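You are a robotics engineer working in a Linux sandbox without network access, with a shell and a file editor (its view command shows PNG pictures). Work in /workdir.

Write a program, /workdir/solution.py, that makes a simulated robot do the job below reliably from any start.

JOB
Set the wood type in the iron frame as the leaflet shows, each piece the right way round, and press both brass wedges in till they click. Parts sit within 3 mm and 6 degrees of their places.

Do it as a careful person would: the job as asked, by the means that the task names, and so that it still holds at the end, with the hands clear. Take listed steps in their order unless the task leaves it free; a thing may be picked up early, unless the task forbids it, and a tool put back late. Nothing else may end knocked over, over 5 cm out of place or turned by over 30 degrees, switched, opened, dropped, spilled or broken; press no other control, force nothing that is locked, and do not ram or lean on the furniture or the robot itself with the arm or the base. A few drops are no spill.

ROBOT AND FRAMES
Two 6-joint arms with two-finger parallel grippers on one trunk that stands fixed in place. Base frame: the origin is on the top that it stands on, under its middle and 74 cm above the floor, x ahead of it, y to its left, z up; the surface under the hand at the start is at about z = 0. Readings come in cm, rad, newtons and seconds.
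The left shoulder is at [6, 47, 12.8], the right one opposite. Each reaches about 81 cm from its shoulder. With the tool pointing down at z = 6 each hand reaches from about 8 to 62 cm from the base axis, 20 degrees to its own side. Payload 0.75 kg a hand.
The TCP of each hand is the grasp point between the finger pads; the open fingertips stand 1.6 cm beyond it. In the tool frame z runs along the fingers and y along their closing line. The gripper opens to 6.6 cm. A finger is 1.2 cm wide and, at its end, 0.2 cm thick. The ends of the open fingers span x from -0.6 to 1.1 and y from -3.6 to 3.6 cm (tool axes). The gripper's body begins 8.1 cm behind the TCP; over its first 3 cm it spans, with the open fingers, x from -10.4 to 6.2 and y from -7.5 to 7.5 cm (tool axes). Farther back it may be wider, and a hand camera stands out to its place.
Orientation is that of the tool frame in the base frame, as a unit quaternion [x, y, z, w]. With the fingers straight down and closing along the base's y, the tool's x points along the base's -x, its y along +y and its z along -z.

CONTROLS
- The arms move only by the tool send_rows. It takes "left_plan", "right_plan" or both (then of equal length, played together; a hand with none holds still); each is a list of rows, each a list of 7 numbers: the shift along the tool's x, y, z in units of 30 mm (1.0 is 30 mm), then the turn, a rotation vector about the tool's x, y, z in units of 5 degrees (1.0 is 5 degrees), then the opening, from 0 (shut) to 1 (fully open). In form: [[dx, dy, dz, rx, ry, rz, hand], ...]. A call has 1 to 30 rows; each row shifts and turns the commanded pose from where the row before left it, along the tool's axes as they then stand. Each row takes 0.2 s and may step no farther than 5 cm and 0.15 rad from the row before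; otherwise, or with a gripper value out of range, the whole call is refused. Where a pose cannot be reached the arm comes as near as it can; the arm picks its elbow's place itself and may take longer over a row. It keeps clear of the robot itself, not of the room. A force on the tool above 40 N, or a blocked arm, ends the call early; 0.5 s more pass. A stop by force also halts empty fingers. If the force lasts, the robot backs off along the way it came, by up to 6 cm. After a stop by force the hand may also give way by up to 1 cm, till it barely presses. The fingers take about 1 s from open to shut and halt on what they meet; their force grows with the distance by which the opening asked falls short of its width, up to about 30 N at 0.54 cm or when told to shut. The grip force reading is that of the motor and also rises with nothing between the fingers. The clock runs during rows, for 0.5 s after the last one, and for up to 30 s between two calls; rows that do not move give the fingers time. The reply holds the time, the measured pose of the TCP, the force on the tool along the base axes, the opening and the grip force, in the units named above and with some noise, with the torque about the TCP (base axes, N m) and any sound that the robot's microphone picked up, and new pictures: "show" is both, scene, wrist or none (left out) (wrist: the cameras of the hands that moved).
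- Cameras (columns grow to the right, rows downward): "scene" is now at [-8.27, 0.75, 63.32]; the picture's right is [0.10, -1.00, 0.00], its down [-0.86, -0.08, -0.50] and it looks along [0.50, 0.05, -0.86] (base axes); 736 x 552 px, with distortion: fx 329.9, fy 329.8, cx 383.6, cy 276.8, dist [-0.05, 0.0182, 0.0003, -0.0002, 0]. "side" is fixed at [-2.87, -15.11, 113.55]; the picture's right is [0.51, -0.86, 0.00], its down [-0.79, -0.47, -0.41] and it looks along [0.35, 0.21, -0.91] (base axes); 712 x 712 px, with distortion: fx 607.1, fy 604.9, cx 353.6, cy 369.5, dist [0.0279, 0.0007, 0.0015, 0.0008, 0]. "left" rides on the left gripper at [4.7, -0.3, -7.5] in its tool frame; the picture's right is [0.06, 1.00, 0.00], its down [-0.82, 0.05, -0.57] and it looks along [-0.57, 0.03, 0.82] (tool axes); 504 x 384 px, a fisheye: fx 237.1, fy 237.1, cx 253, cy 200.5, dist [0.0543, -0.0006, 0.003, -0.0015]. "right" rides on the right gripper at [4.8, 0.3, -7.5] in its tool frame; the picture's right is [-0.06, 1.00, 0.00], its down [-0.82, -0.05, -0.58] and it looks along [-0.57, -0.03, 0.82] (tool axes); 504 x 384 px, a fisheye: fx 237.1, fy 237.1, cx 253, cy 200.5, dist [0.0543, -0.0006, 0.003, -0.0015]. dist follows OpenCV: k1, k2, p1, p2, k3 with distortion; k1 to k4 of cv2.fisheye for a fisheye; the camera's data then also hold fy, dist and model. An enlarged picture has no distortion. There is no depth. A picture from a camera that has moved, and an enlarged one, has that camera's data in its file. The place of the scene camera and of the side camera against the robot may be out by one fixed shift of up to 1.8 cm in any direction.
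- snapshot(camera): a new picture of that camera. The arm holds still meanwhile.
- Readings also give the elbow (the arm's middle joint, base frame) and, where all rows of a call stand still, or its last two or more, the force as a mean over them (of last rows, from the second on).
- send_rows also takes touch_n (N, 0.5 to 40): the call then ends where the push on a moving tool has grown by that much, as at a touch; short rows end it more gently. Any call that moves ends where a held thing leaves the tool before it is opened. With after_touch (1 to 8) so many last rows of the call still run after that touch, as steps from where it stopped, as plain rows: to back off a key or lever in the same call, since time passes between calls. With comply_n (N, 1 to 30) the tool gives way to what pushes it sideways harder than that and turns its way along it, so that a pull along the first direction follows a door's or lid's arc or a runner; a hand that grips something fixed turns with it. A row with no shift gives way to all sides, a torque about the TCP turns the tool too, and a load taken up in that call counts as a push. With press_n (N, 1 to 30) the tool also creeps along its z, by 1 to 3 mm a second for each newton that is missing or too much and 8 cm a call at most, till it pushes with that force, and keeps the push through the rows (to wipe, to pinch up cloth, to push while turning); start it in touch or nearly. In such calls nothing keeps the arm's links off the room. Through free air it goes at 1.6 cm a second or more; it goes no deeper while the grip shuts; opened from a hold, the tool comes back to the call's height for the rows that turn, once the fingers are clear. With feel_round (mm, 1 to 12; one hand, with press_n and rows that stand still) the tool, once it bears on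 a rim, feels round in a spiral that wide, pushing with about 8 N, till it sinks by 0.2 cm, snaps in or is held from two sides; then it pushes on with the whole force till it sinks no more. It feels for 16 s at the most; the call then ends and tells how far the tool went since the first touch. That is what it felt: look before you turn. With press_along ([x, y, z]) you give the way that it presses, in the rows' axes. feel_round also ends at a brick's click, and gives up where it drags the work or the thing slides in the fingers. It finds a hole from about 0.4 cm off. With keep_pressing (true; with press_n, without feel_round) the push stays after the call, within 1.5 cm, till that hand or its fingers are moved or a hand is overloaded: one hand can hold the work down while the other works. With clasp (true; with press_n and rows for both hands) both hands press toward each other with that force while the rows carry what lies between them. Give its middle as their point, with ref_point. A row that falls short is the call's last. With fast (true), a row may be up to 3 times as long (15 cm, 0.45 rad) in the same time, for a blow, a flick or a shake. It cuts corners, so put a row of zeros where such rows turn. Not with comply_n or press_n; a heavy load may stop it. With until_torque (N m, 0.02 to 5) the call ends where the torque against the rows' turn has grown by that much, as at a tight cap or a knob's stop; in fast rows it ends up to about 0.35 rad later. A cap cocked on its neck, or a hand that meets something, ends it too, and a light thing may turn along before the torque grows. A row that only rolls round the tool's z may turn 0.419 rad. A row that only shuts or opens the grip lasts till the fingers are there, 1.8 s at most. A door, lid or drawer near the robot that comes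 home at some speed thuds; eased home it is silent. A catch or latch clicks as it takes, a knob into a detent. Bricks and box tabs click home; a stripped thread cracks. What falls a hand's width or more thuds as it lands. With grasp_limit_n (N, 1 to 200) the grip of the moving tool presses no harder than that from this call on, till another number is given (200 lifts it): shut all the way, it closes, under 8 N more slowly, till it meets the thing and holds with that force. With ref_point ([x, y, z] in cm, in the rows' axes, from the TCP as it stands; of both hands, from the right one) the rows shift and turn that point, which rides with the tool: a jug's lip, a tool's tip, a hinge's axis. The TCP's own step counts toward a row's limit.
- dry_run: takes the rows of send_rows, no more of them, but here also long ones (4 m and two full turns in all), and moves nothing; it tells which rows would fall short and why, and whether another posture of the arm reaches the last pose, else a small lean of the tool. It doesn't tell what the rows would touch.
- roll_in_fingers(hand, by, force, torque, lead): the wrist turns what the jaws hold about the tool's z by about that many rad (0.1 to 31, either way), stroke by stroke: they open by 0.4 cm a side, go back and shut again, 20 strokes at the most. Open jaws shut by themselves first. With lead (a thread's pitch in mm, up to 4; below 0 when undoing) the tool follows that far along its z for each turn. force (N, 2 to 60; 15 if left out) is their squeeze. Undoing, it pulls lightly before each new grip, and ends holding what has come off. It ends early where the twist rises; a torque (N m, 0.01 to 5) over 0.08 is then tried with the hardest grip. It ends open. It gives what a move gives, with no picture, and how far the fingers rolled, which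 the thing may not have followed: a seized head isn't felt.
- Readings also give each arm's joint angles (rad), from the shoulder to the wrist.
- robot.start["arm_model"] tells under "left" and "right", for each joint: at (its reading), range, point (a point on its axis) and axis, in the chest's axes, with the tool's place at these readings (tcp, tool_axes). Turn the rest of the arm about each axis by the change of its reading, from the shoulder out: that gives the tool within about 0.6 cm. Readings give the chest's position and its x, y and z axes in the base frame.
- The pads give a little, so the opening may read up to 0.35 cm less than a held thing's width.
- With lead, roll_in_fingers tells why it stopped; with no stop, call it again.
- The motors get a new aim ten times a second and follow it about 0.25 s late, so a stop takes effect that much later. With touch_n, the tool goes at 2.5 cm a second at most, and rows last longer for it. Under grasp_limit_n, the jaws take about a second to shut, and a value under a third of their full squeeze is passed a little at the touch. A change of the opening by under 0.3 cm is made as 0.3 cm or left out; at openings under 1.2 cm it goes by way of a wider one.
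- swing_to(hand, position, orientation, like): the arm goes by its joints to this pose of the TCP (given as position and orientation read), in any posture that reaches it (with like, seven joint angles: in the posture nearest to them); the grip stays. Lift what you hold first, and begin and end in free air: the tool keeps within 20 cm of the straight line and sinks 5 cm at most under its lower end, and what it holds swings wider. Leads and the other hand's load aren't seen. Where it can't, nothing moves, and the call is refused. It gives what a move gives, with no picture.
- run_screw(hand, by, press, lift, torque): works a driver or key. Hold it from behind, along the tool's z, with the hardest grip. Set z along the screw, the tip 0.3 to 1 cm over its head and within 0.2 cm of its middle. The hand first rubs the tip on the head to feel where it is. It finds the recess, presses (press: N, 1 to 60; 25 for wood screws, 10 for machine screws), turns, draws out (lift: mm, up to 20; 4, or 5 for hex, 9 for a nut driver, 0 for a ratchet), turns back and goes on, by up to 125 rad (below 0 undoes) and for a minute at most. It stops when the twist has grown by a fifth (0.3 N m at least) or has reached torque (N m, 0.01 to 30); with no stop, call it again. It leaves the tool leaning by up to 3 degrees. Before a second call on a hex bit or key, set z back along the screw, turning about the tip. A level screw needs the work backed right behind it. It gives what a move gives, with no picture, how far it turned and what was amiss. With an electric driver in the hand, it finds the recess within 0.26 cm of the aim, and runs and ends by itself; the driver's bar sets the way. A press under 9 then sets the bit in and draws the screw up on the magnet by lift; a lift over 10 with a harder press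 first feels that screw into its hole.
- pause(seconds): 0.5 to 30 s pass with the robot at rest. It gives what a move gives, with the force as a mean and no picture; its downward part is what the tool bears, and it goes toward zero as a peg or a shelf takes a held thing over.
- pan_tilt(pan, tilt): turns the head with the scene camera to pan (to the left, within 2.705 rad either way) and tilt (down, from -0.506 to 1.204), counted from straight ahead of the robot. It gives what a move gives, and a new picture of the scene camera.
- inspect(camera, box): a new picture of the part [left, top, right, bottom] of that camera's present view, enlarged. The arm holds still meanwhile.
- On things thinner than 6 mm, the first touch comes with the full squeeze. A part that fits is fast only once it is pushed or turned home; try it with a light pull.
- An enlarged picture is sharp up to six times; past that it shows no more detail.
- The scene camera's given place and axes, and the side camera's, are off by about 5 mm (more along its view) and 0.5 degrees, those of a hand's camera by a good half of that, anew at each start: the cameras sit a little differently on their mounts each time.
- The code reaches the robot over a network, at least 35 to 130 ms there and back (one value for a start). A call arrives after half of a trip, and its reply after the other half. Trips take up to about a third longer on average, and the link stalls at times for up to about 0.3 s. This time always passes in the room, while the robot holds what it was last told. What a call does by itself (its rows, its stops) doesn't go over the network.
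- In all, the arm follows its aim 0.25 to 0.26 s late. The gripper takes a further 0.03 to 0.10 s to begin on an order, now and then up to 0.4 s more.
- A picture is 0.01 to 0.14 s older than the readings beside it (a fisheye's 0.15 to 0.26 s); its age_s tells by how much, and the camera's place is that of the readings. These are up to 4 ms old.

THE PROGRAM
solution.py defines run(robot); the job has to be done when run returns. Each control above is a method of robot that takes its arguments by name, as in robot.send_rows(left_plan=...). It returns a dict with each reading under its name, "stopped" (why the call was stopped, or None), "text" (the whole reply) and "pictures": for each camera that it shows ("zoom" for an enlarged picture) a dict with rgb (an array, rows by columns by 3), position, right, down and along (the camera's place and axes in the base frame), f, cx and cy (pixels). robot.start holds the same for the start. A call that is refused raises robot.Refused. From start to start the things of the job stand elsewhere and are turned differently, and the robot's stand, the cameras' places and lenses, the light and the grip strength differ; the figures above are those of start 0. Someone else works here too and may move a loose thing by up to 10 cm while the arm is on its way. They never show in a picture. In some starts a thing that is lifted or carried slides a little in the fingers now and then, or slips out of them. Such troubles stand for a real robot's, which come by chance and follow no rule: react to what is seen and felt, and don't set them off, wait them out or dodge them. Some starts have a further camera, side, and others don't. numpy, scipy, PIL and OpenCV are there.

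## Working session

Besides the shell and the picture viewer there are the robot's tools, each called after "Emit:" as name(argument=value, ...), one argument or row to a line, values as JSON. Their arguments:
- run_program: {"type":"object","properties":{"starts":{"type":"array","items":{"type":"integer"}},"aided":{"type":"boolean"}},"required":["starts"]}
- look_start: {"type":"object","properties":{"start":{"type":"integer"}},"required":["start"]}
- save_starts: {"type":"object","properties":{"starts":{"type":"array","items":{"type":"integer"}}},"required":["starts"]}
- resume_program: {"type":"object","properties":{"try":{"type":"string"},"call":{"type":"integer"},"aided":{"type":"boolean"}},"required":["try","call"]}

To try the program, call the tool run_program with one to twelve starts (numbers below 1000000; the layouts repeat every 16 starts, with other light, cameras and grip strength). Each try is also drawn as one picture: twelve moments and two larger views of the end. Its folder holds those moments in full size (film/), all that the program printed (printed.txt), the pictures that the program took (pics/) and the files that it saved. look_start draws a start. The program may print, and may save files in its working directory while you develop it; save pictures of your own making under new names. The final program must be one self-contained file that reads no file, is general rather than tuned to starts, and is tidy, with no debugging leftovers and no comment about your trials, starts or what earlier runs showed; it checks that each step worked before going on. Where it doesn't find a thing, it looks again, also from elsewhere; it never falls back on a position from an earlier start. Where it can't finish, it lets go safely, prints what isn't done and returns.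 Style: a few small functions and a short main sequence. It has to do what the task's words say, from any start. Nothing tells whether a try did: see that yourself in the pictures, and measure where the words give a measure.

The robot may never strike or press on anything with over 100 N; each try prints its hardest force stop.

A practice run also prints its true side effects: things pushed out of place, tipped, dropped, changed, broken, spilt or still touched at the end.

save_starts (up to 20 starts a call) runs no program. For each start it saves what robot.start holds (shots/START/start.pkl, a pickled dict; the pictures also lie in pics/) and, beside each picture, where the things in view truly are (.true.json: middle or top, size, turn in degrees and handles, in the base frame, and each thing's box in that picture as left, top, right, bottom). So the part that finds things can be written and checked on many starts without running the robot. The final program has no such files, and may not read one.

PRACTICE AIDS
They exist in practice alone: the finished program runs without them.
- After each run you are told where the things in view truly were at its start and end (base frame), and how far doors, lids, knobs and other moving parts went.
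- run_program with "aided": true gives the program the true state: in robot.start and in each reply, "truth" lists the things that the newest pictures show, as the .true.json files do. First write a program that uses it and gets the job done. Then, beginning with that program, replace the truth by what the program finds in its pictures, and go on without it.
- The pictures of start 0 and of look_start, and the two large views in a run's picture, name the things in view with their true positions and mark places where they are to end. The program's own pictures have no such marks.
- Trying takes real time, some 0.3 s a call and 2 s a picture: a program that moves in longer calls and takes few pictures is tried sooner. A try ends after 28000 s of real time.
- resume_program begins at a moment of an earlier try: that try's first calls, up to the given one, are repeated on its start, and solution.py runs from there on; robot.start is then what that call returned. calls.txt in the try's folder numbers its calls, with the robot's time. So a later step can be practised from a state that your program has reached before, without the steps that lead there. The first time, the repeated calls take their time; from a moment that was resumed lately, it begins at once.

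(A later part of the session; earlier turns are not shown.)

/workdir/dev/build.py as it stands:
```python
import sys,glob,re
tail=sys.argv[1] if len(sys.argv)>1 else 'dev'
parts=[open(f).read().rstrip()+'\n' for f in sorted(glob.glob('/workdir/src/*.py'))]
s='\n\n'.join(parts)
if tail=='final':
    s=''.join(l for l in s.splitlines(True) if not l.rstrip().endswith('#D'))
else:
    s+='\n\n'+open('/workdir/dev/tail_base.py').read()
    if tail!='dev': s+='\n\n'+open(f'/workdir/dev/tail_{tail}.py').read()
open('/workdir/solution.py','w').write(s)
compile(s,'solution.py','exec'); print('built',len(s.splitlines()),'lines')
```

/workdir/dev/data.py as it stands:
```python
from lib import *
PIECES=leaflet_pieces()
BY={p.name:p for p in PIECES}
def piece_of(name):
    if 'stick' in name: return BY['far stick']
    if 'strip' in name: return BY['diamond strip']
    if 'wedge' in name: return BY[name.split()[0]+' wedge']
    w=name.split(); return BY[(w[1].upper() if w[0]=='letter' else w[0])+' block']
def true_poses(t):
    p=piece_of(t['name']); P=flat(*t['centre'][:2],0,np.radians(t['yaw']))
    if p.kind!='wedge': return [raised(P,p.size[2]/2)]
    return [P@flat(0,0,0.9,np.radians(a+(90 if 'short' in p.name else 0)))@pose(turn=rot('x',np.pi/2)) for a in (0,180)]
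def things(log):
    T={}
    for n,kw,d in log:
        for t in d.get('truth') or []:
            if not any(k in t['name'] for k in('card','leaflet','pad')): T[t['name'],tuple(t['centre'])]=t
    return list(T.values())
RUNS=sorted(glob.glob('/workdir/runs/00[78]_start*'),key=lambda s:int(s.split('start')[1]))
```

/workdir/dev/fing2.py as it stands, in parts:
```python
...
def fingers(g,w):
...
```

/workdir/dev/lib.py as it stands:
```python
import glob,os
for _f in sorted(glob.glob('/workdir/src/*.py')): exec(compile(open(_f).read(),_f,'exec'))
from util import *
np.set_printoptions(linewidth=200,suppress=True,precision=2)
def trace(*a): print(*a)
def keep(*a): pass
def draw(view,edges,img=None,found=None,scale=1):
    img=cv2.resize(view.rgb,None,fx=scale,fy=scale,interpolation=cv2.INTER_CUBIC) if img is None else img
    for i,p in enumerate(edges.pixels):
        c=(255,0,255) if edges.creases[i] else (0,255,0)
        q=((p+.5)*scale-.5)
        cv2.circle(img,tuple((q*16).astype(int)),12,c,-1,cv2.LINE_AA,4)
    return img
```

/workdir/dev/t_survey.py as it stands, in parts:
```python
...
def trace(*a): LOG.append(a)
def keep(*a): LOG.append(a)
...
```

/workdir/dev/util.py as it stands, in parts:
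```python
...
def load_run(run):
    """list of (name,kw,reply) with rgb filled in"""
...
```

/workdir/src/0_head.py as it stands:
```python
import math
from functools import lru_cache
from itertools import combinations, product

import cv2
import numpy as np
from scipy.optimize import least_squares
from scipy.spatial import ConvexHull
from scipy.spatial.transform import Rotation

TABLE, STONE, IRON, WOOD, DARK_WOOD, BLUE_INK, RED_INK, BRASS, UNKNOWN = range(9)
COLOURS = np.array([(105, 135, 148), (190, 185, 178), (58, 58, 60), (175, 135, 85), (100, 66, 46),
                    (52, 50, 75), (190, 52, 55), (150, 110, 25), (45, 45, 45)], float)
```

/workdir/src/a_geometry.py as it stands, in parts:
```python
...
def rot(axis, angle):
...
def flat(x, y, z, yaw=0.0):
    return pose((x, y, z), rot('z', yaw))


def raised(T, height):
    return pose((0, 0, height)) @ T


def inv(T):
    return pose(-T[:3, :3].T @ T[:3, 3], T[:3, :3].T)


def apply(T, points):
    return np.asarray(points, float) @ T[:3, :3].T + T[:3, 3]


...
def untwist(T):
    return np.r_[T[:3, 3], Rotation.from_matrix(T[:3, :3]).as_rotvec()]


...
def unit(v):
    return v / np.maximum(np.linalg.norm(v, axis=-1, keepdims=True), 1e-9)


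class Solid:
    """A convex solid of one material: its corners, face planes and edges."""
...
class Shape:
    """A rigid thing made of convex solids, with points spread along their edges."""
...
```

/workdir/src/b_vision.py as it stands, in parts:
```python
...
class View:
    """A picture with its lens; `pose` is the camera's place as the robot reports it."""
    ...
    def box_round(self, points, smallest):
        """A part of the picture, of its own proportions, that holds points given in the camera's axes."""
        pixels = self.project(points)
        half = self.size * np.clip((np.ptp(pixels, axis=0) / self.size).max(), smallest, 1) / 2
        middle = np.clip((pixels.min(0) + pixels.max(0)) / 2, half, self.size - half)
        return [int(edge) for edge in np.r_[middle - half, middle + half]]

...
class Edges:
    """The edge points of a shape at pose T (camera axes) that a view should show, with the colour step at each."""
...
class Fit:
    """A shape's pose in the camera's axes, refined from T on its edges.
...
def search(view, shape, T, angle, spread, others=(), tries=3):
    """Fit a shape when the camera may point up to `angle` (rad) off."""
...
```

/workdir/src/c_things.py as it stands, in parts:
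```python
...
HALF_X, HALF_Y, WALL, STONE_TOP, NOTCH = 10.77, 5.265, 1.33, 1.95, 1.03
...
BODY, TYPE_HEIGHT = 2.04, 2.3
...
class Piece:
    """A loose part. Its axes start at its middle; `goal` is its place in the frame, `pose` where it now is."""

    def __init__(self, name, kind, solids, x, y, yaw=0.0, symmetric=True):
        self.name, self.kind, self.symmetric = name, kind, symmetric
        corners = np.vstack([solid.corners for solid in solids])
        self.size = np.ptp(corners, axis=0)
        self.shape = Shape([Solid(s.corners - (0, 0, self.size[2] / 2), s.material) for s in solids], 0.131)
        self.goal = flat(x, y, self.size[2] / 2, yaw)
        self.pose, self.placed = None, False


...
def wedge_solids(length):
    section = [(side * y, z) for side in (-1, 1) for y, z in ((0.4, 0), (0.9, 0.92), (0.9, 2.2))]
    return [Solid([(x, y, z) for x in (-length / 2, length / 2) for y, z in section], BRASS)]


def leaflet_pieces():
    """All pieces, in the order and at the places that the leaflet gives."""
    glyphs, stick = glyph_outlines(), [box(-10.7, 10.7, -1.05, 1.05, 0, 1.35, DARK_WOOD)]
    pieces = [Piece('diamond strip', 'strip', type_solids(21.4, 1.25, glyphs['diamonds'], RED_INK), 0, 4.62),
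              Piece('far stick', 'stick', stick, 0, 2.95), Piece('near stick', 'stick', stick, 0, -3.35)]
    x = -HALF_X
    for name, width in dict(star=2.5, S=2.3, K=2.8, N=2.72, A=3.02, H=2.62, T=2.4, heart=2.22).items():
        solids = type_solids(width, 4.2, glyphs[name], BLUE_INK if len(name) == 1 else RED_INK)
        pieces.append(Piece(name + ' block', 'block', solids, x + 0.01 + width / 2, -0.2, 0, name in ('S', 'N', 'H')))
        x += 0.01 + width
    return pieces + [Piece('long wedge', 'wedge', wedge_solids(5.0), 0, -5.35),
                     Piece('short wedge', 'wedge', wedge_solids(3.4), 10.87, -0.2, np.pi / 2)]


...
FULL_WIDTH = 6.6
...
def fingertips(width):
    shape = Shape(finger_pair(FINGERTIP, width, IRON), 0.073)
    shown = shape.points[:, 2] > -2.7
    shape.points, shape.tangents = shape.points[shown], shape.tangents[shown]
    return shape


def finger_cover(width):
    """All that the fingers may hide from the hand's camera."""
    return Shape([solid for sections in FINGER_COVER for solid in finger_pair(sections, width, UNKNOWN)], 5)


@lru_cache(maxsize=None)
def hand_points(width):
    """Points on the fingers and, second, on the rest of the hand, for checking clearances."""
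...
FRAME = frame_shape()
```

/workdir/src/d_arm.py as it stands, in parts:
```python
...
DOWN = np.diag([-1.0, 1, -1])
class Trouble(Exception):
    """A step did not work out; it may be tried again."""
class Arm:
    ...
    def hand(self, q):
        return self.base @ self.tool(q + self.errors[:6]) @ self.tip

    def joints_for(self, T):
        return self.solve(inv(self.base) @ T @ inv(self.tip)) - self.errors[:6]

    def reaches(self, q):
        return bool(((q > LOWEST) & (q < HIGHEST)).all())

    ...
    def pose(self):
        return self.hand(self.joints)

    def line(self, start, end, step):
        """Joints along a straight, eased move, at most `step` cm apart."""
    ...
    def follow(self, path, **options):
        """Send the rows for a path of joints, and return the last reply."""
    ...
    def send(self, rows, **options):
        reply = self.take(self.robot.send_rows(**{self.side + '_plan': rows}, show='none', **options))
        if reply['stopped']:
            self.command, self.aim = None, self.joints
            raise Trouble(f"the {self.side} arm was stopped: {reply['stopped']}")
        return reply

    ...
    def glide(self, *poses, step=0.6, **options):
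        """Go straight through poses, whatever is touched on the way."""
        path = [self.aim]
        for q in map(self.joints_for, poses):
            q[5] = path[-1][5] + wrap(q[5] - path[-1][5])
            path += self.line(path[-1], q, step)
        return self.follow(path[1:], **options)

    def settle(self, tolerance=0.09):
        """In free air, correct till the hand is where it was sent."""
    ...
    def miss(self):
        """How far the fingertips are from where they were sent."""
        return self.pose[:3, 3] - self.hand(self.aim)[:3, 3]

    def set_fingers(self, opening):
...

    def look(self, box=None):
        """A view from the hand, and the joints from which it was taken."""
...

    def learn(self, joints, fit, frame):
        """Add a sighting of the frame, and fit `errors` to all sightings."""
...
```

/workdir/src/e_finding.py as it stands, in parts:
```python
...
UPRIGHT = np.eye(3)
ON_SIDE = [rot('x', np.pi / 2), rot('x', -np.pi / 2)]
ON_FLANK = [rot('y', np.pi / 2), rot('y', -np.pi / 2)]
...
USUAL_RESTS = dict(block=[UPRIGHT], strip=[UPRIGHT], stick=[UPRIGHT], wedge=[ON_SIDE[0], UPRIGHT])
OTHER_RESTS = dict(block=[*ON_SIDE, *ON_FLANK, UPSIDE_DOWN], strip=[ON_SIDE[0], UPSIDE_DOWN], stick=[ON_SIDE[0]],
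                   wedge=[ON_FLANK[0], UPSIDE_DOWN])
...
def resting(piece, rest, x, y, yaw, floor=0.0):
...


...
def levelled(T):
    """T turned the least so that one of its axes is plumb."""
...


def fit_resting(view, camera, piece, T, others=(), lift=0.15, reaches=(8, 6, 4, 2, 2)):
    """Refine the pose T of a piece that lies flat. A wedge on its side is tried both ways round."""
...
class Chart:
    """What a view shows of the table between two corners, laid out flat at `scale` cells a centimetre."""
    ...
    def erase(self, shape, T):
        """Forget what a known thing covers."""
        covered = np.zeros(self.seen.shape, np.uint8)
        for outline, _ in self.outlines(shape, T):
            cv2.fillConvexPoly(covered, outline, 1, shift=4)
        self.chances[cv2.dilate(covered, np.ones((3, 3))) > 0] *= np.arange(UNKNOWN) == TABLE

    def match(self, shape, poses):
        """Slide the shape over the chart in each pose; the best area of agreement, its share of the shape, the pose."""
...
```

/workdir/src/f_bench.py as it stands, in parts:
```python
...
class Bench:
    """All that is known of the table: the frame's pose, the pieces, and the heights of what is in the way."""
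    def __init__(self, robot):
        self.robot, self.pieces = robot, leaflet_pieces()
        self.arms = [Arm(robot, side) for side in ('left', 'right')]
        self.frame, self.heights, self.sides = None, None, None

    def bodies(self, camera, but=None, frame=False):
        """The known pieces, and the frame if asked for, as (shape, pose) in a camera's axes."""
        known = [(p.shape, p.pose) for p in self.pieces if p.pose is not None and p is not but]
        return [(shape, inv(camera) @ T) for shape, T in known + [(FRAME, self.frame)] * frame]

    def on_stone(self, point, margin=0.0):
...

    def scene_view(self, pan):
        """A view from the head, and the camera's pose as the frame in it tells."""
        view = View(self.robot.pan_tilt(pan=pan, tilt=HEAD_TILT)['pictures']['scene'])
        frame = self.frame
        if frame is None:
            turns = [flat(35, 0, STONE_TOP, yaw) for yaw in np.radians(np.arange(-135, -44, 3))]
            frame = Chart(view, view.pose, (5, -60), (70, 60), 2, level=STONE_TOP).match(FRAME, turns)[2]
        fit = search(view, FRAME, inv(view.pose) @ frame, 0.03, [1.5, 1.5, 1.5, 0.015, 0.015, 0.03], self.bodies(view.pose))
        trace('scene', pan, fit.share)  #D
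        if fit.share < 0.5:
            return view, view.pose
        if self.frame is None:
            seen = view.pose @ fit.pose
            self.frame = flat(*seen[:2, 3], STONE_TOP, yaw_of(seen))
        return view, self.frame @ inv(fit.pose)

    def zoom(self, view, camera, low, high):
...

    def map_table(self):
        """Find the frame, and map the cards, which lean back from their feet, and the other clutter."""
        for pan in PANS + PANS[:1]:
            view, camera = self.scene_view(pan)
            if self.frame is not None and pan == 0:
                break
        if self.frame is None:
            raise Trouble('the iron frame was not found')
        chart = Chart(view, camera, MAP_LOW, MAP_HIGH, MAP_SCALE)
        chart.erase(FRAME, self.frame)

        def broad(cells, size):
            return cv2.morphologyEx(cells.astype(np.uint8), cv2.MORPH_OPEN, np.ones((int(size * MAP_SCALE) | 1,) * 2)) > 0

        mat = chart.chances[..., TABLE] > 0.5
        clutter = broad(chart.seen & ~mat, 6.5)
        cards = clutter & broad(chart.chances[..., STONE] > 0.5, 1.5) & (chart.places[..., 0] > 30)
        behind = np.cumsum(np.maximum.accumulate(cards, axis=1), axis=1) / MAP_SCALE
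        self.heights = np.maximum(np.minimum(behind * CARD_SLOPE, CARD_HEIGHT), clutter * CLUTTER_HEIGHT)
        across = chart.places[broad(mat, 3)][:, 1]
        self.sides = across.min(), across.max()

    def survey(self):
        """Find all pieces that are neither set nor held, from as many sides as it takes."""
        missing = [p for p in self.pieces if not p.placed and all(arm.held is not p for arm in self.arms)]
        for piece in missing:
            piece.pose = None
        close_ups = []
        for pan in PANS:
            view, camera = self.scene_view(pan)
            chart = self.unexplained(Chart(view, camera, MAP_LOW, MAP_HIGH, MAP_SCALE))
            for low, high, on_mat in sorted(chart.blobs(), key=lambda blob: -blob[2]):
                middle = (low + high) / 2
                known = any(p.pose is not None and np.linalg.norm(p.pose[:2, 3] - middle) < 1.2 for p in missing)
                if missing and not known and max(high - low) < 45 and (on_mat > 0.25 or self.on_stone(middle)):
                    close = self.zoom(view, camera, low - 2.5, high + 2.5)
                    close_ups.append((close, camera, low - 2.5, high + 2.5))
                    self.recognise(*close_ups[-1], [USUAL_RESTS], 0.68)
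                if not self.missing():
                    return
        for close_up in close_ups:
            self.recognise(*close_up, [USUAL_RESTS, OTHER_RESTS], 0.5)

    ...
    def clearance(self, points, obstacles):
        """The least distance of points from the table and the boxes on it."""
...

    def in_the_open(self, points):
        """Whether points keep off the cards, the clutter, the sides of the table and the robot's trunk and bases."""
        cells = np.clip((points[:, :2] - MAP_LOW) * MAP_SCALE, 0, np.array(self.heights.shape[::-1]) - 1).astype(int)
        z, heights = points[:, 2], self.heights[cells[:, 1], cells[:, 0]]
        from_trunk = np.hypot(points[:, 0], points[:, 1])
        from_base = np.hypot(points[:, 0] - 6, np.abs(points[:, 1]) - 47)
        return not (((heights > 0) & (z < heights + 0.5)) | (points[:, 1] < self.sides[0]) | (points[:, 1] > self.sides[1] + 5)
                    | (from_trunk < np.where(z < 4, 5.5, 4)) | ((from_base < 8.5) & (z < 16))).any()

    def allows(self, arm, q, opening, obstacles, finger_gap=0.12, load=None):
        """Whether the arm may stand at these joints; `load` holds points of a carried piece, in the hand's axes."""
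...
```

View /workdir/pics/a.png

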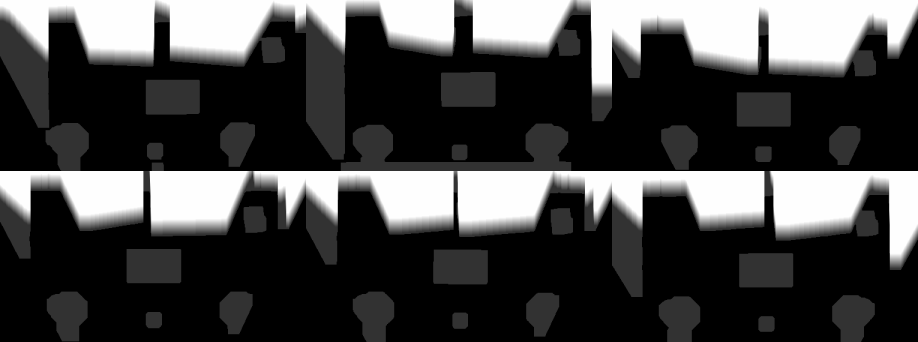

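```bash
cd /workdir; python - <<'EOF'
p='src/e_finding.py'; s=open(p).read()
s=s.replace("""np.ones((3, 3))) > 0] *= np.arange(UNKNOWN) == TABLE""","""np.ones((3, 3))) > 0] = np.arange(UNKNOWN) == TABLE""")
open(p,'w').write(s)
p='src/f_bench.py'; s=open(p).read()
s=s.replace("""        across = chart.places[broad(mat, 3)][:, 1]
        self.sides = across.min(), across.max()
""","""        places = chart.places[broad(mat, 3)][:, :2]
        self.mat = places.min(0), places.max(0)
""")
s=s.replace("self.frame, self.heights, self.sides = None, None, None","self.frame, self.heights, self.mat = None, None, None")
s=s.replace("""                if missing and not known and max(high - low) < 45 and (on_mat > 0.25 or self.on_stone(middle)):
""","""                on_table = (middle > self.mat[0] + 1).all() and (middle < self.mat[1] - 1).all()
                if missing and on_table and not known and (on_mat > 0.25 or self.on_stone(middle)):
""")
s=s.replace("[USUAL_RESTS, OTHER_RESTS], 0.5)","[USUAL_RESTS, OTHER_RESTS], 0.58)")
s=s.replace("(points[:, 1] < self.sides[0]) | (points[:, 1] > self.sides[1] + 5)","(points[:, 1] < self.mat[0][1]) | (points[:, 1] > self.mat[1][1] + 5)")
s=s.replace('''    def bodies(self, camera, but=None, frame=False):
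        """The known pieces, and the frame if asked for, as (shape, pose) in a camera's axes."""
        known = [(p.shape, p.pose) for p in self.pieces if p.pose is not None and p is not but]
        return [(shape, inv(camera) @ T) for shape, T in known + [(FRAME, self.frame)] * frame]
''','''    def bodies(self, camera, but=None, frame=False):
        """What the known pieces may hide, and the frame if asked for, as (shape, pose) in a camera's axes."""
        known = [(p.cover, p.pose) for p in self.pieces if p.pose is not None and p is not but]
        return [(shape, inv(camera) @ T) for shape, T in known + [(FRAME, self.frame)] * frame]
''')
open(p,'w').write(s)
p='src/c_things.py'; s=open(p).read()
s=s.replace('''    """A loose part. Its axes start at its middle; `goal` is its place in the frame, `pose` where it now is."""

    def __init__(self, name, kind, solids, x, y, yaw=0.0, symmetric=True):''','''    """A loose part, with axes that start at its middle.

    `goal` is its place in the frame, `seat` where the hand lets go of it there, and `pose` where it now is."""

    def __init__(self, name, kind, solids, x, y, yaw=0.0, symmetric=True, short_by=(0, 0, 0)):''')
s=s.replace('''        self.goal = flat(x, y, self.size[2] / 2, yaw)
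''','''        self.cover = Shape([Solid(list(product(*zip(-self.size / 2 - 0.1, self.size / 2 + 0.1))), UNKNOWN)], 1)
        self.hull = np.array(list(product(*(np.linspace(-a / 2, a / 2, 2 + int(a / 1.5)) for a in self.size))))
        self.goal = flat(x, y, self.size[2] / 2, yaw)
        self.seat = pose(short_by) @ self.goal
''')
s=s.replace('''              Piece('far stick', 'stick', stick, 0, 2.95), Piece('near stick', 'stick', stick, 0, -3.35)]''','''              Piece('far stick', 'stick', stick, 0, 2.95, short_by=(0, -1.5, 0)),
              Piece('near stick', 'stick', stick, 0, -3.35, short_by=(0, -0.85, 0))]''')
s=s.replace('''        pieces.append(Piece(name + ' block', 'block', solids, x + 0.01 + width / 2, -0.2, 0, name in ('S', 'N', 'H')))''','''        pieces.append(Piece(name + ' block', 'block', solids, x + 0.01 + width / 2, -0.2,
                            symmetric=name in ('S', 'N', 'H'), short_by=(0, -0.42, 0)))''')
s=s.replace('''wedge_solids(5.0), 0, -5.35),''','''wedge_solids(5.0), 0, -5.35, short_by=(0, 0, 0.6)),''').replace('''10.87, -0.2, np.pi / 2)]''','''10.87, -0.2, np.pi / 2, short_by=(0, 0, 0.6))]''')
s=s.replace("def finger_cover(width):","@lru_cache(maxsize=None)\ndef finger_cover(width):")
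open(p,'w').write(s)
EOF
cat > src/g_planning.py <<'EOF'
# ---------------------------------------------------------------- choosing grips and routes

CARRY_HEIGHT = 7.0  # of the fingertips over the table
HALF_TURN = flat(0, 0, 0, np.pi)
Move = namedtuple('Move', 'cost arm grip opening target final')


def grip_pose(point, closing, approach):
    return pose(point, np.column_stack([np.cross(closing, approach), closing, approach]))


def grip_width(piece, grip):
    return np.abs(grip[:3, 1]) @ piece.size


def lean_of(T):
    return math.acos(np.clip(-T[2, 2], -1, 1))


def plumb(T):
    """The hand's pose T turned about its closing line till the fingers point down."""
    return grip_pose(T[:3, 3], unit(T[:3, 1] * (1, 1, 0)), (0, 0, -1))


def carried(T):
    return raised(T, max(2.0, CARRY_HEIGHT - T[2, 3]))


def setting_grips(piece):
    """The hand's poses, in the piece's axes, that leave room to set the piece in the frame."""
    if piece.kind == 'wedge':
        for side, lean in product((1, -1), np.radians([0, 20, -20, 40, -40, 45, -45])):
            grip = grip_pose((0, 0, 0.3), (side, 0, 0), rot('x', lean) @ (0, 0, -1))
            if grip[2, 0] > -0.4:
                yield grip
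        return
    height = (0.6 if piece.kind == 'stick' else 1.52) - piece.size[2] / 2
    for side, lean, x in product((1, -1), np.radians([0, 11, -11, 22, -22]), (0, 3, -3) if piece.size[0] > 10 else (0,)):
        yield grip_pose((x, 0, height + 0.5 * abs(math.sin(lean))), (0, side, 0), rot('y', lean) @ (0, 0, -1))


def loose_grips(piece):
    """The hand's poses, in the piece's axes, for moving the piece on the table or rolling it onto another face."""
    for axis, side, quarter, lean in product(range(3), (1, -1), range(4), (0, 19, 38, 52, 71)):
        approach = rot('xyz'[axis], np.radians(90 * quarter + lean)) @ np.eye(3)[axis - 1]
        for x in (0, 3, -3, 6, -6) if piece.size[0] > 10 else (0,):
            if piece.size[axis] < 5.5:
                yield grip_pose((x, 0, 0), side * np.eye(3)[axis], approach)


def strain(arm, T):
    """A cost for leaning the hand and stretching the arm."""
    return 3 * lean_of(T) + max(0, 1.0 - arm.joints_for(T)[2]) * 2


def room_for(bench, arm, T, opening, obstacles):
    """Whether the hand can come down to pose T with this opening."""
    if abs(T[2, 1]) > 0.45 or lean_of(T) > 0.95 or not arm.reaches(arm.joints_for(T)):
        return False
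    return all(bench.allows(arm, arm.joints_for(P), opening, obstacles) for P in (T, raised(T, 1.5), carried(T)))


def opening_for(bench, arm, T, width, obstacles):
    """The widest useful opening with which the hand can come down to T, if any."""
    for spare in (1.6, 1.0, 0.6):
        if room_for(bench, arm, T, min(FULL_WIDTH, width + spare), obstacles):
            return min(FULL_WIDTH, width + spare)
    return None


def ways_in(bench, piece, obstacles):
    """(cost, arm, grip, seat) for all the ways in which a hand can set the piece."""
    ways = []
    for arm, grip, turn in product(bench.arms, setting_grips(piece), [np.eye(4), HALF_TURN][:1 + piece.symmetric]):
        T = bench.frame @ piece.seat @ turn @ grip
        spare = abs(arm.joints_for(T)[5]) < 2.8 and arm.joints_for(T)[2] > 0.62
        if spare and room_for(bench, arm, T, grip_width(piece, grip) + 0.6, obstacles):
            ways.append((strain(arm, T) + 0.2 * abs(grip[0, 3]), arm, grip, piece.seat @ turn))
    return sorted(ways, key=lambda way: way[0])


def direct_move(bench, piece, at, ways, obstacles):
    """The best move that takes the piece from pose `at` into the frame, if any."""
    moves = []
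    for cost, arm, grip, seat in ways:
        if moves and cost > min(move.cost for move in moves):
            break
        T = at @ grip
        opening = opening_for(bench, arm, T, grip_width(piece, grip), obstacles)
        if opening:
            roll = abs(arm.joints_for(T)[5] - arm.joints_for(bench.frame @ seat @ grip)[5])
            cost += 0.3 * strain(arm, T) + 0.05 * roll + 0.5 * (grip_width(piece, grip) + 1.6 - opening)
            moves.append(Move(cost, arm, grip, opening, seat, True))
    return min(moves, key=lambda move: move.cost, default=None)


def free_poses(bench, piece, rest, obstacles):
    """Poses on a given face, with room all round, on the open table; those near the frame first."""
    spots = sorted(product(np.arange(14, 45, 5), np.arange(-44, 45, 4)),
                   key=lambda spot: np.linalg.norm(spot - bench.frame[:2, 3] + (6, 0)))
    halo = np.vstack([piece.hull + shift for shift in np.r_[np.eye(3), -np.eye(3)] * 2.5])
    for (x, y), yaw in product(spots, np.radians([0, 90, 180, 270, 45, 135, 225, 315])):
        T = resting(piece, rest, x, y, yaw)
        points = apply(T, halo) * (1, 1, 0) + (0, 0, 1)
        if bench.in_the_open(points) and bench.clearance(points, obstacles) > 0.3:
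            yield T


def quarter_turns(T):
    return int(round(1 - T[2, 2]))


def relay_move(bench, piece, ways, obstacles):
    """The best move to a free spot from which the piece can go into the frame, or that turns it nearer to upright."""
    holds = []
    for arm, grip in product(bench.arms, loose_grips(piece)):
        opening = opening_for(bench, arm, piece.pose @ grip, grip_width(piece, grip), obstacles)
        if opening:
            holds.append((strain(arm, piece.pose @ grip) + 0.2 * abs(grip[0, 3]) - 0.5 * (opening - grip_width(piece, grip)),
                          arm, grip, opening))
    holds.sort(key=lambda hold: hold[0])
    now = levelled(piece.pose)[:3, :3]
    rests = [now] + [UPRIGHT] * (quarter_turns(now) == 1) + (ON_FLANK + ON_SIDE) * (quarter_turns(now) == 2)
    for rest in rests:
        moves = []
        for T in islice(free_poses(bench, piece, rest, obstacles), 500):
            onward = direct_move(bench, piece, T, ways, obstacles)
            if onward or quarter_turns(rest) < quarter_turns(now):
                for cost, arm, grip, opening in holds:
                    if room_for(bench, arm, T @ grip, grip_width(piece, grip) + 1.0, obstacles):
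                        cost += strain(arm, T @ grip) + (onward.cost if onward else 5) + 0.01 * len(moves)
                        moves.append(Move(cost, arm, grip, opening, T, False))
                        break
            if len(moves) > 25:
                break
        if moves:
            return min(moves, key=lambda move: move.cost)
    return None


def next_move(bench, piece):
    obstacles = bench.obstacles(but=piece)
    ways = ways_in(bench, piece, obstacles)
    move = direct_move(bench, piece, piece.pose, ways, obstacles) or relay_move(bench, piece, ways, obstacles)
    if move is None:
        raise Trouble(f'no hand can get at the {piece.name}')
    return move


def route(bench, arm, end):
    """Joints along a free way to the joints `end`."""
    start, obstacles = arm.aim, bench.obstacles(but=arm.held)
    load = apply(arm.hold, arm.held.hull) if arm.held else None
    opening = arm.width if arm.held else max(arm.width, arm.opening)

    def lifted(q, by):
        return np.r_[arm.joints_for(raised(arm.hand(q), by))[:5], q[5]]

    def over(x, y, z, q):
        return np.r_[arm.joints_for(pose((x, y, z), DOWN))[:5], q[5]]

    def length(stops):
        return sum(len(arm.line(a, b, 4)) + 3 for a, b in zip([start] + stops, stops + [end]))

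    def detours():
        yield []
        yield from ([lifted(start, by), lifted(end, by)] for by in (2, 5))
        spots = list(product((20, 28, 36), np.sign(arm.shoulder[1]) * np.arange(0, 51, 10), (9, 15)))
        yield from sorted(([over(*spot, (start + end) / 2)] for spot in spots), key=length)
        yield from sorted(([over(*spot, start), over(*spot, end)] for spot in spots), key=length)

    near = 0.05 + np.array([0.5 * (arm.hand(q)[2, 3] > CARRY_HEIGHT - 0.5) for q in (start, end)]).min()
    for stops in detours():
        path = [q for a, b in zip([start] + stops, stops + [end]) for q in arm.line(a, b, 3)]
        inner = [q for q in path if min(np.abs(q - start).max(), np.abs(q - end).max()) > 0.04]
        if all(bench.allows(arm, q, opening, obstacles, near, load) for q in inner):
            trace('route', arm.side, len(stops), len(path))  #D
            return path
    raise Trouble(f'the {arm.side} arm has no free way')
EOF
cat > src/h_actions.py <<'EOF'
# ---------------------------------------------------------------- moving about and looking

def home(arm):
    return pose((26, arm.shoulder[1] * 0.93, 32), DOWN)


def park(bench, arm):
    """Take the arm up and aside, out of the way of the other arm and the head's view."""
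    if arm.parked:
        return
    end = arm.joints_for(home(arm))
    if bench.heights is None:
        up = arm.joints_for(raised(arm.pose, max(0, 30 - arm.pose[2, 3])))
        arm.follow(arm.line(arm.aim, up, 3) + arm.line(up, end, 3))
    else:
        rise(arm)
        arm.follow(route(bench, arm, end))
    arm.parked = True


def rise(arm):
    T = arm.hand(arm.aim)
    if T[2, 3] < CARRY_HEIGHT - 0.3:
        arm.glide(raised(T, CARRY_HEIGHT - T[2, 3]), step=1.0)


def travel(bench, arm, T):
    for other in bench.arms:
        if other is not arm:
            park(bench, other)
    rise(arm)
    arm.follow(route(bench, arm, arm.joints_for(T)))
    if np.linalg.norm(arm.miss()) > 1.5:
        arm.command, arm.aim = None, arm.joints
        raise Trouble(f'the {arm.side} arm did not get where it was sent')


def lower(arm, T):
    """Come down to pose T, which should be in free air."""
    arm.glide(T)
    if arm.miss()[2] > 0.45:
        raise Trouble(f'the {arm.side} hand met something on its way down')
    arm.settle()


def hand_view(arm, box=None):
    """A view from the hand, the camera's pose, and the things in the hand that hide parts of it."""
    view, joints = arm.look(box)
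    hiding = [(finger_cover(round(arm.width, 1)), inv(arm.mount))]
    return view, arm.hand(joints) @ arm.mount, hiding, joints


def sight_frame(bench, arm, angle=0.0, looked=None):
    """Look at the frame, which may be `angle` off where it is expected; its pose as the arm now finds it."""
    view, camera, hiding, joints = looked or hand_view(arm)
    others = hiding + bench.bodies(camera) + ([(arm.held.cover, inv(arm.mount) @ arm.hold)] if arm.held else [])
    T = inv(camera) @ bench.frame
    if angle:
        T = search(view, FRAME, T, angle, [20 * angle] * 3 + [1.5 * angle] * 3, others).pose
    fit = Fit(view, FRAME, T, [0.15] * 3 + [0.008] * 3, others, reaches=(5, 4, 3, 2, 2))
    trace('frame', arm.side, fit.share, fit.count, untwist(inv(bench.frame) @ camera @ fit.pose) * [1, 1, 1, 57, 57, 57])  #D
    keep('frame', fit.pose, others)  #D
    if fit.share < 0.5 or fit.count < 60:
        return None
    arm.learn(joints, fit, bench.frame)
    return arm.hand(joints) @ arm.mount @ fit.pose


def sight_fingers(arm):
    """Find where the hand's camera sits from how it sees the fingertips."""
    shape = fingertips(arm.width)
    box = View(arm.robot.start['pictures'][arm.side]).box_round(apply(inv(arm.mount), shape.corners) * (1.15, 1.15, 1), 0.3)
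    view, _ = arm.look(box)
    turns = [pose(shift) @ inv(arm.mount) for shift in product(np.arange(-1, 1.01, 0.1), np.arange(-1, 1.01, 0.1), (-0.5, 0, 0.5))]
    T = turns[Edges(view, shape, inv(arm.mount)).scores(np.array(turns), 4).argmax()]
    fit = Fit(view, shape, T, [0.5] * 3 + [0.002] * 3, reaches=(14, 8, 5, 3, 2, 2))
    trace('fingers', arm.side, fit.share, untwist(inv(fit.pose) @ inv(arm.mount)))  #D
    if fit.share > 0.6:
        arm.mount = inv(fit.pose)
    return fit.share > 0.6


def calibrate(bench, arm):
    """Learn where the fingers truly are by looking at them and at the frame from several sides."""
    spot = bench.frame[:3, 3] + 5 * unit((arm.shoulder - bench.frame[:3, 3]) * (1, 1, 0))
    inward, fingers_seen, obstacles = math.atan2(*(spot - arm.shoulder)[1::-1]), False, bench.obstacles()
    arm.set_fingers(4.5)
    for yaw, lean, distance in ((0, 0, 25), (70, 0, 21), (140, -20, 19), (30, -30, 19), (-40, 0, 17), (-90, -20, 19),
                                (-140, -20, 19), (0, 0, 17)):
        turn = rot('z', inward + np.radians(yaw)) @ DOWN @ rot('y', -np.radians(lean))
        T = pose(spot - turn @ (arm.mount[:3, 3] + distance * arm.mount[:3, 2]), turn)
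        if not bench.allows(arm, arm.joints_for(T), FULL_WIDTH, obstacles, finger_gap=1.5):
            continue
        travel(bench, arm, T)
        fingers_seen = fingers_seen or sight_fingers(arm)
        if fingers_seen:
            sight_frame(bench, arm, (0.14, 0.08, 0.05, 0.03)[min(3, len(arm.sightings))])
    if len(arm.sightings) < 3:
        raise Trouble(f'the {arm.side} hand could not make out the frame')


def sight_piece(bench, arm, piece, slide=0.0):
    """Look at a resting piece that may be `slide` off, and correct its pose; whether it was seen."""
    view, camera, hiding, _ = hand_view(arm)
    T = piece.pose
    if slide:
        places = apply(T, piece.hull)[:, :2]
        chart = Chart(view, camera, places.min(0) - slide, places.max(0) + slide, 7, hiding, level=T[2, 3])
        turns = np.arange(-4, 5) * (0.02 if piece.size[0] > 10 else 0.08)
        T = chart.match(piece.shape, [pose(T[:3, 3], rot('z', turn) @ T[:3, :3]) for turn in turns])[2]
    T, fit = fit_resting(view, camera, piece, T, hiding + bench.bodies(camera, piece, frame=True))
    trace('piece', piece.name, fit.share, fit.count, T[:3, 3], T[:3, 3] - piece.pose[:3, 3])  #D
    keep('piece', piece.name, fit.pose, hiding + bench.bodies(camera, piece, frame=True))  #D
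    if fit.share > 0.5:
        piece.pose = T
    return fit.share > 0.5


def sight_held(bench, arm, looked=None):
    """Find how the held piece now sits between the fingers."""
    view, camera, hiding, _ = looked or hand_view(arm)
    piece, others = arm.held, hiding + bench.bodies(camera, frame=True)
    across = np.abs(arm.hold[1, :3]).round()
    spread = np.r_[0.3 - 0.27 * across, 0.004 + 0.1 * across]
    fit = Fit(view, piece.shape, inv(arm.mount) @ arm.hold, spread, others, reaches=(8, 6, 4, 2, 2))
    if fit.share < 0.7:
        slips = [inv(arm.mount) @ pose((x, 0, z), rot('y', turn)) @ arm.hold for x, z, turn in
                 product(np.arange(-1.5, 1.6, 0.15), np.arange(-0.45, 1.1, 0.15), np.arange(-8, 9) * 0.25 / piece.size[0])]
        scores = Edges(view, piece.shape, inv(arm.mount) @ arm.hold, others).scores(np.array(slips), 3)
        fit = max(fit, Fit(view, piece.shape, slips[scores.argmax()], spread, others), key=lambda fit: fit.count)
    trace('held', piece.name, fit.share, fit.count, untwist(arm.mount @ fit.pose @ inv(arm.hold)) * [1, 1, 1, 57, 57, 57])  #D
    keep('held', piece.name, fit.pose, others)  #D
    if fit.share < 0.4:
        raise Trouble(f'the {piece.name} cannot be made out in the hand')
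    arm.hold = arm.mount @ fit.pose


# ---------------------------------------------------------------- handling the pieces

def pick(bench, piece, move):
    arm, width = move.arm, grip_width(piece, move.grip)
    arm.opening = move.opening
    above = carried(piece.pose @ move.grip)
    if lean_of(above) > 0.5 and bench.allows(arm, arm.joints_for(plumb(above)), arm.opening, bench.obstacles()):
        above = plumb(above)
    travel(bench, arm, above)
    before = piece.pose
    if not sight_piece(bench, arm, piece, slide=2.5) or (piece.pose[:3, :3] * before[:3, :3]).sum() < 2.5:
        raise Trouble(f'the {piece.name} is not where it was')
    if lean_of(piece.pose @ move.grip) > lean_of(above) + 0.1:
        travel(bench, arm, carried(piece.pose @ move.grip))
    lower(arm, raised(piece.pose @ move.grip, 1.4))
    if not sight_piece(bench, arm, piece) and lean_of(arm.pose) < 0.5:
        raise Trouble(f'the {piece.name} is not where it was')
    lower(arm, piece.pose @ move.grip)
    hold = inv(arm.pose) @ piece.pose
    arm.set_fingers(0)
    trace('gripped', piece.name, arm.width, width, untwist(hold @ move.grip) * [1, 1, 1, 57, 57, 57])  #D
    if not width - 0.5 < arm.width < width + 0.25:
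        arm.set_fingers(move.opening)
        raise Trouble(f'the fingers missed the {piece.name}')
    square = inv(move.grip)
    arm.held, arm.hold, piece.pose, piece.placed = piece, pose(hold[:3, 3] * (1, 0, 1), square[:3, :3]), None, False
    rise(arm)


def let_go(arm, spare):
    piece = arm.held
    piece.pose, arm.held = levelled(arm.pose @ arm.hold), None
    arm.set_fingers(arm.width + spare)
    arm.aim = arm.joints


def put_down(bench, arm, T):
    """Lay the held piece on the table at pose T."""
    travel(bench, arm, carried(T @ inv(arm.hold)))
    sight_held(bench, arm)
    lower(arm, raised(T @ inv(arm.hold), 0.8))
    arm.glide(raised(T @ inv(arm.hold), -0.1), step=0.3)
    let_go(arm, 1.2)
    rise(arm)


def entry(piece, seat):
    """The poses, in the frame's axes, that lead a piece to its seat: first in free air, then along the walls.

    A piece that fits closely between two walls goes in with one end first, is slid to that wall and levelled."""
    along = piece.goal[:3, 0]

    def at(forward, aside, height, tilt=0.0):
        turn = Rotation.from_rotvec(tilt * piece.goal[:3, 1]).as_matrix() @ seat[:3, :3]
        return pose(seat[:3, 3] * (1, 1, 0) + forward * along + (0, aside, height + piece.size[2] / 2), turn)

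    if piece.kind == 'block':
        gap = min(0.5, (HALF_X - seat[0, 3] - piece.size[0] / 2) / 2)
        return [at(gap, 0, TYPE_HEIGHT + 0.4), at(gap, 0, WALL + 0.3), at(gap, 0, 0.4)], [at(gap, 0, 0.04), at(-0.15, 0, 0.04)]
    if piece.kind == 'wedge':
        tilt = math.asin(1.0 / piece.size[0])
        return ([at(-0.4, 0, TYPE_HEIGHT + 0.9, tilt), at(-0.4, 0, WALL + 0.8, tilt), at(-0.4, 0, WALL + 0.05, tilt)],
                [at(0.35, 0, WALL + 0.05, tilt), at(0.25, 0, WALL - 0.45), at(0, 0, 0.6)])
    aside = -0.4 * np.sign(seat[1, 3]) if abs(seat[1, 3]) > 3 else 0
    return ([at(-0.5, aside, WALL + 1.2, 0.056), at(-0.5, aside, WALL, 0.056)],
            [at(0.28, aside, WALL, 0.056), at(0.25, aside, WALL - 0.6), at(0, aside, 0.3), at(0, aside, 0.04),
             at(0, -0.35 * aside, 0.04)])


def insert(bench, arm, seat):
    """Set the held piece on its seat in the frame."""
    piece = arm.held
    free, touching = entry(piece, seat)
    travel(bench, arm, carried(bench.frame @ free[0] @ inv(arm.hold)))
    sight_held(bench, arm)
    lower(arm, bench.frame @ free[0] @ inv(arm.hold))
    looked = hand_view(arm)
    sight_held(bench, arm, looked)
    frame = sight_frame(bench, arm, looked=looked)
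    frame = bench.frame if frame is None else frame
    for T in free:
        lower(arm, frame @ T @ inv(arm.hold))
    for T in touching:
        arm.glide(frame @ T @ inv(arm.hold), step=0.3)
        trace('touch', (inv(frame) @ arm.pose @ arm.hold)[:3, 3] - seat[:3, 3], 'aim', T[:3, 3] - seat[:3, 3], arm.force)  #D
    sight_held(bench, arm)
    off = untwist(inv(seat) @ inv(frame) @ arm.pose @ arm.hold)
    trace('seated', off * [1, 1, 1, 57, 57, 57])  #D
    let_go(arm, 0.7)
    rise(arm)
    piece.placed = sight_piece(bench, arm, piece)
    trace('in frame', piece.name, untwist(inv(piece.goal) @ inv(frame) @ piece.pose) * [1, 1, 1, 57, 57, 57])  #D
    piece.placed = True


def bare_hand(bench, poses):
    """The arm and the half turn about z with which shut fingers best reach poses given in the frame's axes."""
    choices = []
    for arm, turn, lean in product(bench.arms, (np.eye(4), HALF_TURN), np.radians([0, 10, 20])):
        outward = unit((bench.frame[:3, 3] - arm.shoulder) * (1, 1, 0))
        tipped = Rotation.from_rotvec(lean * np.cross(outward, (0, 0, 1))).as_matrix()
        hands = [pose((bench.frame @ T)[:3, 3], tipped @ (bench.frame @ T @ turn)[:3, :3]) for T in poses]
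        joints = [arm.joints_for(T) for T in hands + [carried(hands[0])]]
        if all(arm.reaches(q) and bench.allows(arm, q, 0, bench.obstacles(), finger_gap=-2) for q in joints):
            choices.append((strain(arm, hands[0]) + 0.3 * arm.parked + 0.05 * abs(joints[0][5] - arm.aim[5]), arm, hands))
    if not choices:
        raise Trouble('no hand reaches into the frame')
    return min(choices, key=lambda choice: choice[0])[1:]


def reach_in(bench, points, way):
    """Bring shut fingers, closing along `way`, over the first of some points in the frame; the hand's poses at them."""
    arm, hands = bare_hand(bench, [grip_pose(point, way, (0, 0, -1)) for point in points])
    arm.opening = 0.0
    travel(bench, arm, carried(hands[0]))
    frame = sight_frame(bench, arm)
    correction = np.eye(4) if frame is None else frame @ inv(bench.frame)
    return arm, [correction @ T for T in hands]


def push(bench, pieces, start, end):
    """Push pieces along the stone, with shut fingertips, from one point of the frame to another."""
    start, end = np.array(start), np.array(end)
    way = unit((end - start) * (1, 1, 0))
    arm, (above, first, last, back) = reach_in(bench, [(*start[:2], TYPE_HEIGHT + 0.3), start, end, end - 0.5 * way], way)
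    lower(arm, above)
    lower(arm, raised(first, 0.6))
    arm.glide(first, last, step=0.3)
    trace('pushed', (inv(bench.frame) @ arm.pose)[:3, 3], end, arm.force)  #D
    arm.glide(back, step=0.3)
    rise(arm)
    for piece in pieces:
        piece.pose = bench.frame @ piece.goal


def press(bench, wedge):
    """Press a wedge home; whether it clicked."""
    x, y = wedge.goal[:2, 3]
    arm, (above,) = reach_in(bench, [(x, y, wedge.size[2] + 1.2)], wedge.goal[:3, 1])
    lower(arm, above)
    for force in (6, 15, 25):
        reply = arm.send([[0] * 7] * 12, press_n=force)
        trace('press', force, (inv(bench.frame) @ arm.pose)[:3, 3], reply['text'])  #D
    arm.send([[0, 0, -0.3, 0, 0, 0, 0]] * 6)
    arm.command, arm.aim = None, arm.joints
    rise(arm)
    wedge.pose = bench.frame @ wedge.goal


def set_piece(bench, piece):
    while not piece.placed:
        move = next_move(bench, piece)
        trace('MOVE', piece.name, move.arm.side, 'final' if move.final else move.target[:3, 3], move.cost, move.opening,  #D
              np.degrees(lean_of(piece.pose @ move.grip)), np.degrees(lean_of(move.target @ move.grip)))  #D
        pick(bench, piece, move)
        if move.final:
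            insert(bench, move.arm, move.target)
        else:
            put_down(bench, move.arm, move.target)


def run(robot):
    bench = Bench(robot)
    strip, far_stick, near_stick, *blocks, long_wedge, short_wedge = bench.pieces
    for arm in bench.arms:
        park(bench, arm)
    bench.map_table()
    bench.survey()
    for arm in bench.arms:
        calibrate(bench, arm)
        trace('errors', np.degrees(arm.errors[:6]), arm.errors[6:9], np.degrees(arm.errors[9:12]))  #D
    set_piece(bench, strip)
    set_piece(bench, far_stick)
    push(bench, [strip, far_stick], (0, -0.6, 0.7), (0, 1.7, 0.7))
    set_piece(bench, near_stick)
    for block in blocks:
        set_piece(bench, block)
    push(bench, [near_stick] + blocks, (0, -5.78, 1.0), (0, -4.6, 0.8))
    push(bench, blocks, (11.1, -0.2, 1.2), (10.2, -0.2, 1.2))
    for wedge in (long_wedge, short_wedge):
        set_piece(bench, wedge)
        press(bench, wedge)
    for arm in bench.arms:
        park(bench, arm)
    view, camera = bench.scene_view(0)
    bench.zoom(view, camera, bench.frame[:2, 3] - (9, 14), bench.frame[:2, 3] + (9, 14))
EOF
sed -i 's/^from functools import lru_cache/from collections import namedtuple\nfrom functools import lru_cache/; s/import combinations, product/import combinations, islice, product/' src/0_head.py
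cd dev; cat > t_plan.py <<'EOF'
from data import *
import time,sys,lib
class Fake:
    def __init__(s,log): s.start=log[0][2]; s.P={kw['pan']:d for n,kw,d in log if n=='pan_tilt'}
    def pan_tilt(s,pan,tilt): return s.P[pan]
lib.trace=lambda *a:None
for run in RUNS:
    log=load_run(run); ts=things(log); t0=time.time()
    B=Bench(Fake(log)); B.map_table()
    st=[p for p in B.pieces if p.kind=='stick']
    for t in ts:
        n=piece_of(t['name']).name
        p=st.pop() if 'stick' in n else [p for p in B.pieces if p.name==n][0]
        p.pose=true_poses(t)[0]
    out=[]
    for p in B.pieces:
        s=''
        for k in range(4):
            try: m=next_move(B,p)
            except Trouble as e: s+='!NONE'; break
            a=m.arm; tgt=B.frame@m.target if m.final else m.target
            s+='%s%.0f/%.0f'%(a.side[0].upper() if m.final else a.side[0],np.degrees(lean_of(p.pose@m.grip)),np.degrees(lean_of(tgt@m.grip)))
            if m.opening<min(6.59,grip_width(p,m.grip)+1.5): s+='t'
            try:
                a.aim=a.joints_for(home(a)); a.opening=a.width=m.opening
                a.aim=route(B,a,a.joints_for(carried(p.pose@m.grip)))[-1]
                a.held,a.hold,a.width=p,inv(m.grip),grip_width(p,m.grip)
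                route(B,a,a.joints_for(carried(tgt@m.grip)))
            except Trouble as e: s+='!ROUTE%d'%(a.held is not None)
            a.held=None; p.pose=tgt; s+=','
            if m.final: break
        p.pose=B.frame@(p.seat if p.name=='near stick' else p.goal)
        if p.name=='heart block': B.pieces[2].pose=B.frame@B.pieces[2].goal
        out.append(s[:-1])
    print(run[-2:],' '.join(out),'%.0fs'%(time.time()-t0))
EOF
python t_plan.py
```

```text
t1 R0/0 R0/0 R0/0 R11/11 L0/0 L11/11 L11/11 l0/0,R0/0 l0/0,R0/0 l0/0,R0/0 l0/0,R0/0 R50/40 R50/40 3s
t2 R0/0 R0/0 R0/0 L0/0 L0/0 L0/0 L0/0 L11/11 L22/22 R0/0 l0/0,R0/0 R50/40 r0/0,R50/40 2s
t3 R11/11 R0/0 R0/0 L0/0 L0/0 L0/0 L0/0 L0/0 L0/0 R0/0 L11/11 R50/40 R50/40 1s
t4 R0/0 R0/0 R0/0 L0/0 L0/0 L0/0 L0/0 L0/0 L0/0 R11/11 L22/22 r0/0,R50/40 R50/40 2s
t5 R0/0 R0/0 R0/0 L0/0 L0/0 L0/0 L0/0 L0/0 L0/0 L11/11 R11/11 R50/40 r0/0,R50/40 2s
t6 R0/0 R0/0 R0/0 L0/0 L0/0 L0/0 L0/0 L0/0 l0/0,R0/0 L11/11 L11/11 r0/0,R50/40 r0/0,R50/40 4s
t7 R22/22 R11/11 R11/11 L0/0 L0/0 L0/0 L0/0 L0/0 L0/0 L0/0 L11/11 R50/40 R50/40 1s
t8 R0/0 R0/0 R0/0 L0/0 L0/0 L0/0 L11/11 L11/11 L22/22 l0/0,R0/0 l0/0,R0/0 R50/40 R50/40 2s
t9 R0/0 R0/0 R0/0 l19/19,R0/0 R0/0 L22/22 l0/0,R0/0 r19/19,R0/0 R0/0 l0/0,R0/0 l19/19,R0/0 r19/19,R50/40 r0/0,R50/40 5s
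10 R11/11 R11/11 R0/0 L0/0 L0/0 L0/0 L0/0 L0/0 R0/0 L0/0 L11/11 R50/40 R50/40 1s
11 R0/0 R0/0 R0/0 L0/0 L0/0 L0/0 L0/0 L0/0 L11/11 L11/11 L11/11 r0/0,R50/40 R50/40 3s
12 R0/0 R0/0 R0/0 L0/0 L0/0 R11/11 L0/0 L0/0 L0/0 R11/11 L22/22 r0/0,R50/40 r0/0,R50/40 4s
13 R0/0 R0/0 R0/0 l0/0,L0/0 L0/0 R0/0 L0/0 L0/0 R0/0 L0/0 R11/11 r0/0,R50/40 R50/40 3s
14 R0/0 R0/0 R0/0 L0/0 L0/0 R0/0 L11/11 L22/22 L22/22 l0/0,R0/0 l0/0,R0/0 r19/19,R50/40 R50/40 3s
15 R0/0 R0/0 R0/0 L0/0 L0/0 L0/0 L11/11 L11/11 L22/22t l0/0,R0/0 l0/0,R0/0 R45/45 R50/40 2s
```

```bash
cd /workdir; python dev/build.py
```

```text
built 1467 lines
```

Emit:
run_program(
  starts=[0],
  aided=true,
)

```text
start 0: the program crashed; ended at 209 s after 104 calls; force stops 0; side effects: none; picture: runs/009_start0/film.png
truly, at the start (base frame, cm): star type block middle [16.2, 28.3, 1.2], turned -61.0 degrees; letter s type block middle [43.1, 44.9, 1.2], turned 151.0 degrees; letter k type block middle [15.9, 22.1, 1.2], turned 122.0 degrees; letter n type block middle [31.8, 52.8, 1.2], turned -43.0 degrees; letter a type block middle [26.3, 47.2, 1.2], turned 87.0 degrees; letter h type block middle [30.9, 26.8, 1.2], turned 162.0 degrees; letter t type block middle [42.9, 32.6, 1.2], turned 56.0 degrees; heart type block middle [18.0, 14.2, 1.2], turned -5.0 degrees; diamond border strip middle [25.1, -12.3, 1.2], turned -8.0 degrees; spacing stick middle [35.3, -32.7, 0.7], turned -157.0 degrees; spacing stick middle [35.8, -22.5, 0.7], turned -2.0 degrees; long brass wedge middle [31.8, -44.2, 0.9], turned -135.0 degrees; short brass wedge middle [44.9, -46.5, 0.9], turned -168.0 degrees; type layout card middle [64.9, 26.4, 10.7], turned -98.0 degrees; leaflet middle [63.8, -16.6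, 13.3], turned -88.0 degrees
truly, at the end (base frame, cm): star type block middle [16.2, 28.3, 1.2], turned -61.0 degrees; letter s type block middle [43.1, 44.9, 1.2], turned 151.0 degrees; letter k type block middle [15.9, 22.1, 1.2], turned 122.0 degrees; letter n type block middle [31.8, 52.8, 1.2], turned -43.0 degrees; letter a type block middle [26.3, 47.2, 1.2], turned 87.0 degrees; letter h type block middle [30.9, 26.8, 1.2], turned 162.0 degrees; letter t type block middle [42.9, 32.6, 1.2], turned 56.0 degrees; heart type block middle [18.0, 14.2, 1.2], turned -5.0 degrees; diamond border strip middle [39.8, 5.5, 3.9], turned -89.0 degrees; spacing stick middle [35.3, -32.7, 0.7], turned -157.0 degrees; spacing stick middle [35.8, -22.5, 0.7], turned -2.0 degrees; long brass wedge middle [31.8, -44.2, 0.9], turned -135.0 degrees; short brass wedge middle [44.9, -46.5, 0.9], turned -168.0 degrees; leaflet middle [63.8, -16.6, 13.3], turned -88.0 degrees; type layout card middle [64.9, 26.4, 10.7], turned -98.0 degrees
Traceback (most recent call last):
  File "solution.py", line 1464, in run
    try: _main(L)
         ~~~~~^^^
  File "solution.py", line 1421, in run
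    set_piece(bench, far_stick)
    ~~~~~~~~~^^^^^^^^^^^^^^^^^^
  File "solution.py", line 1400, in set_piece
    move = next_move(bench, piece)
  File "solution.py", line 1076, in next_move
    raise Trouble(f'no hand can get at the {piece.name}')
<run_path>.Trouble: no hand can get at the far stick
Traceback (most recent call last):
  File "solution.py", line 1467, in run
    pickle.dump(L.log,open('log.pkl','wb')); pickle.dump(_keep,open('keep.pkl','wb')); trace('cpu',time.process_time()-t0)
                                             ~~~~~~~~~~~^^^^^^^^^^^^^^^^^^^^^^^^^^^^^
_pickle.PicklingError: Can't pickle <class '<run_path>.Shape'>: import of module '<run_path>' failed
```

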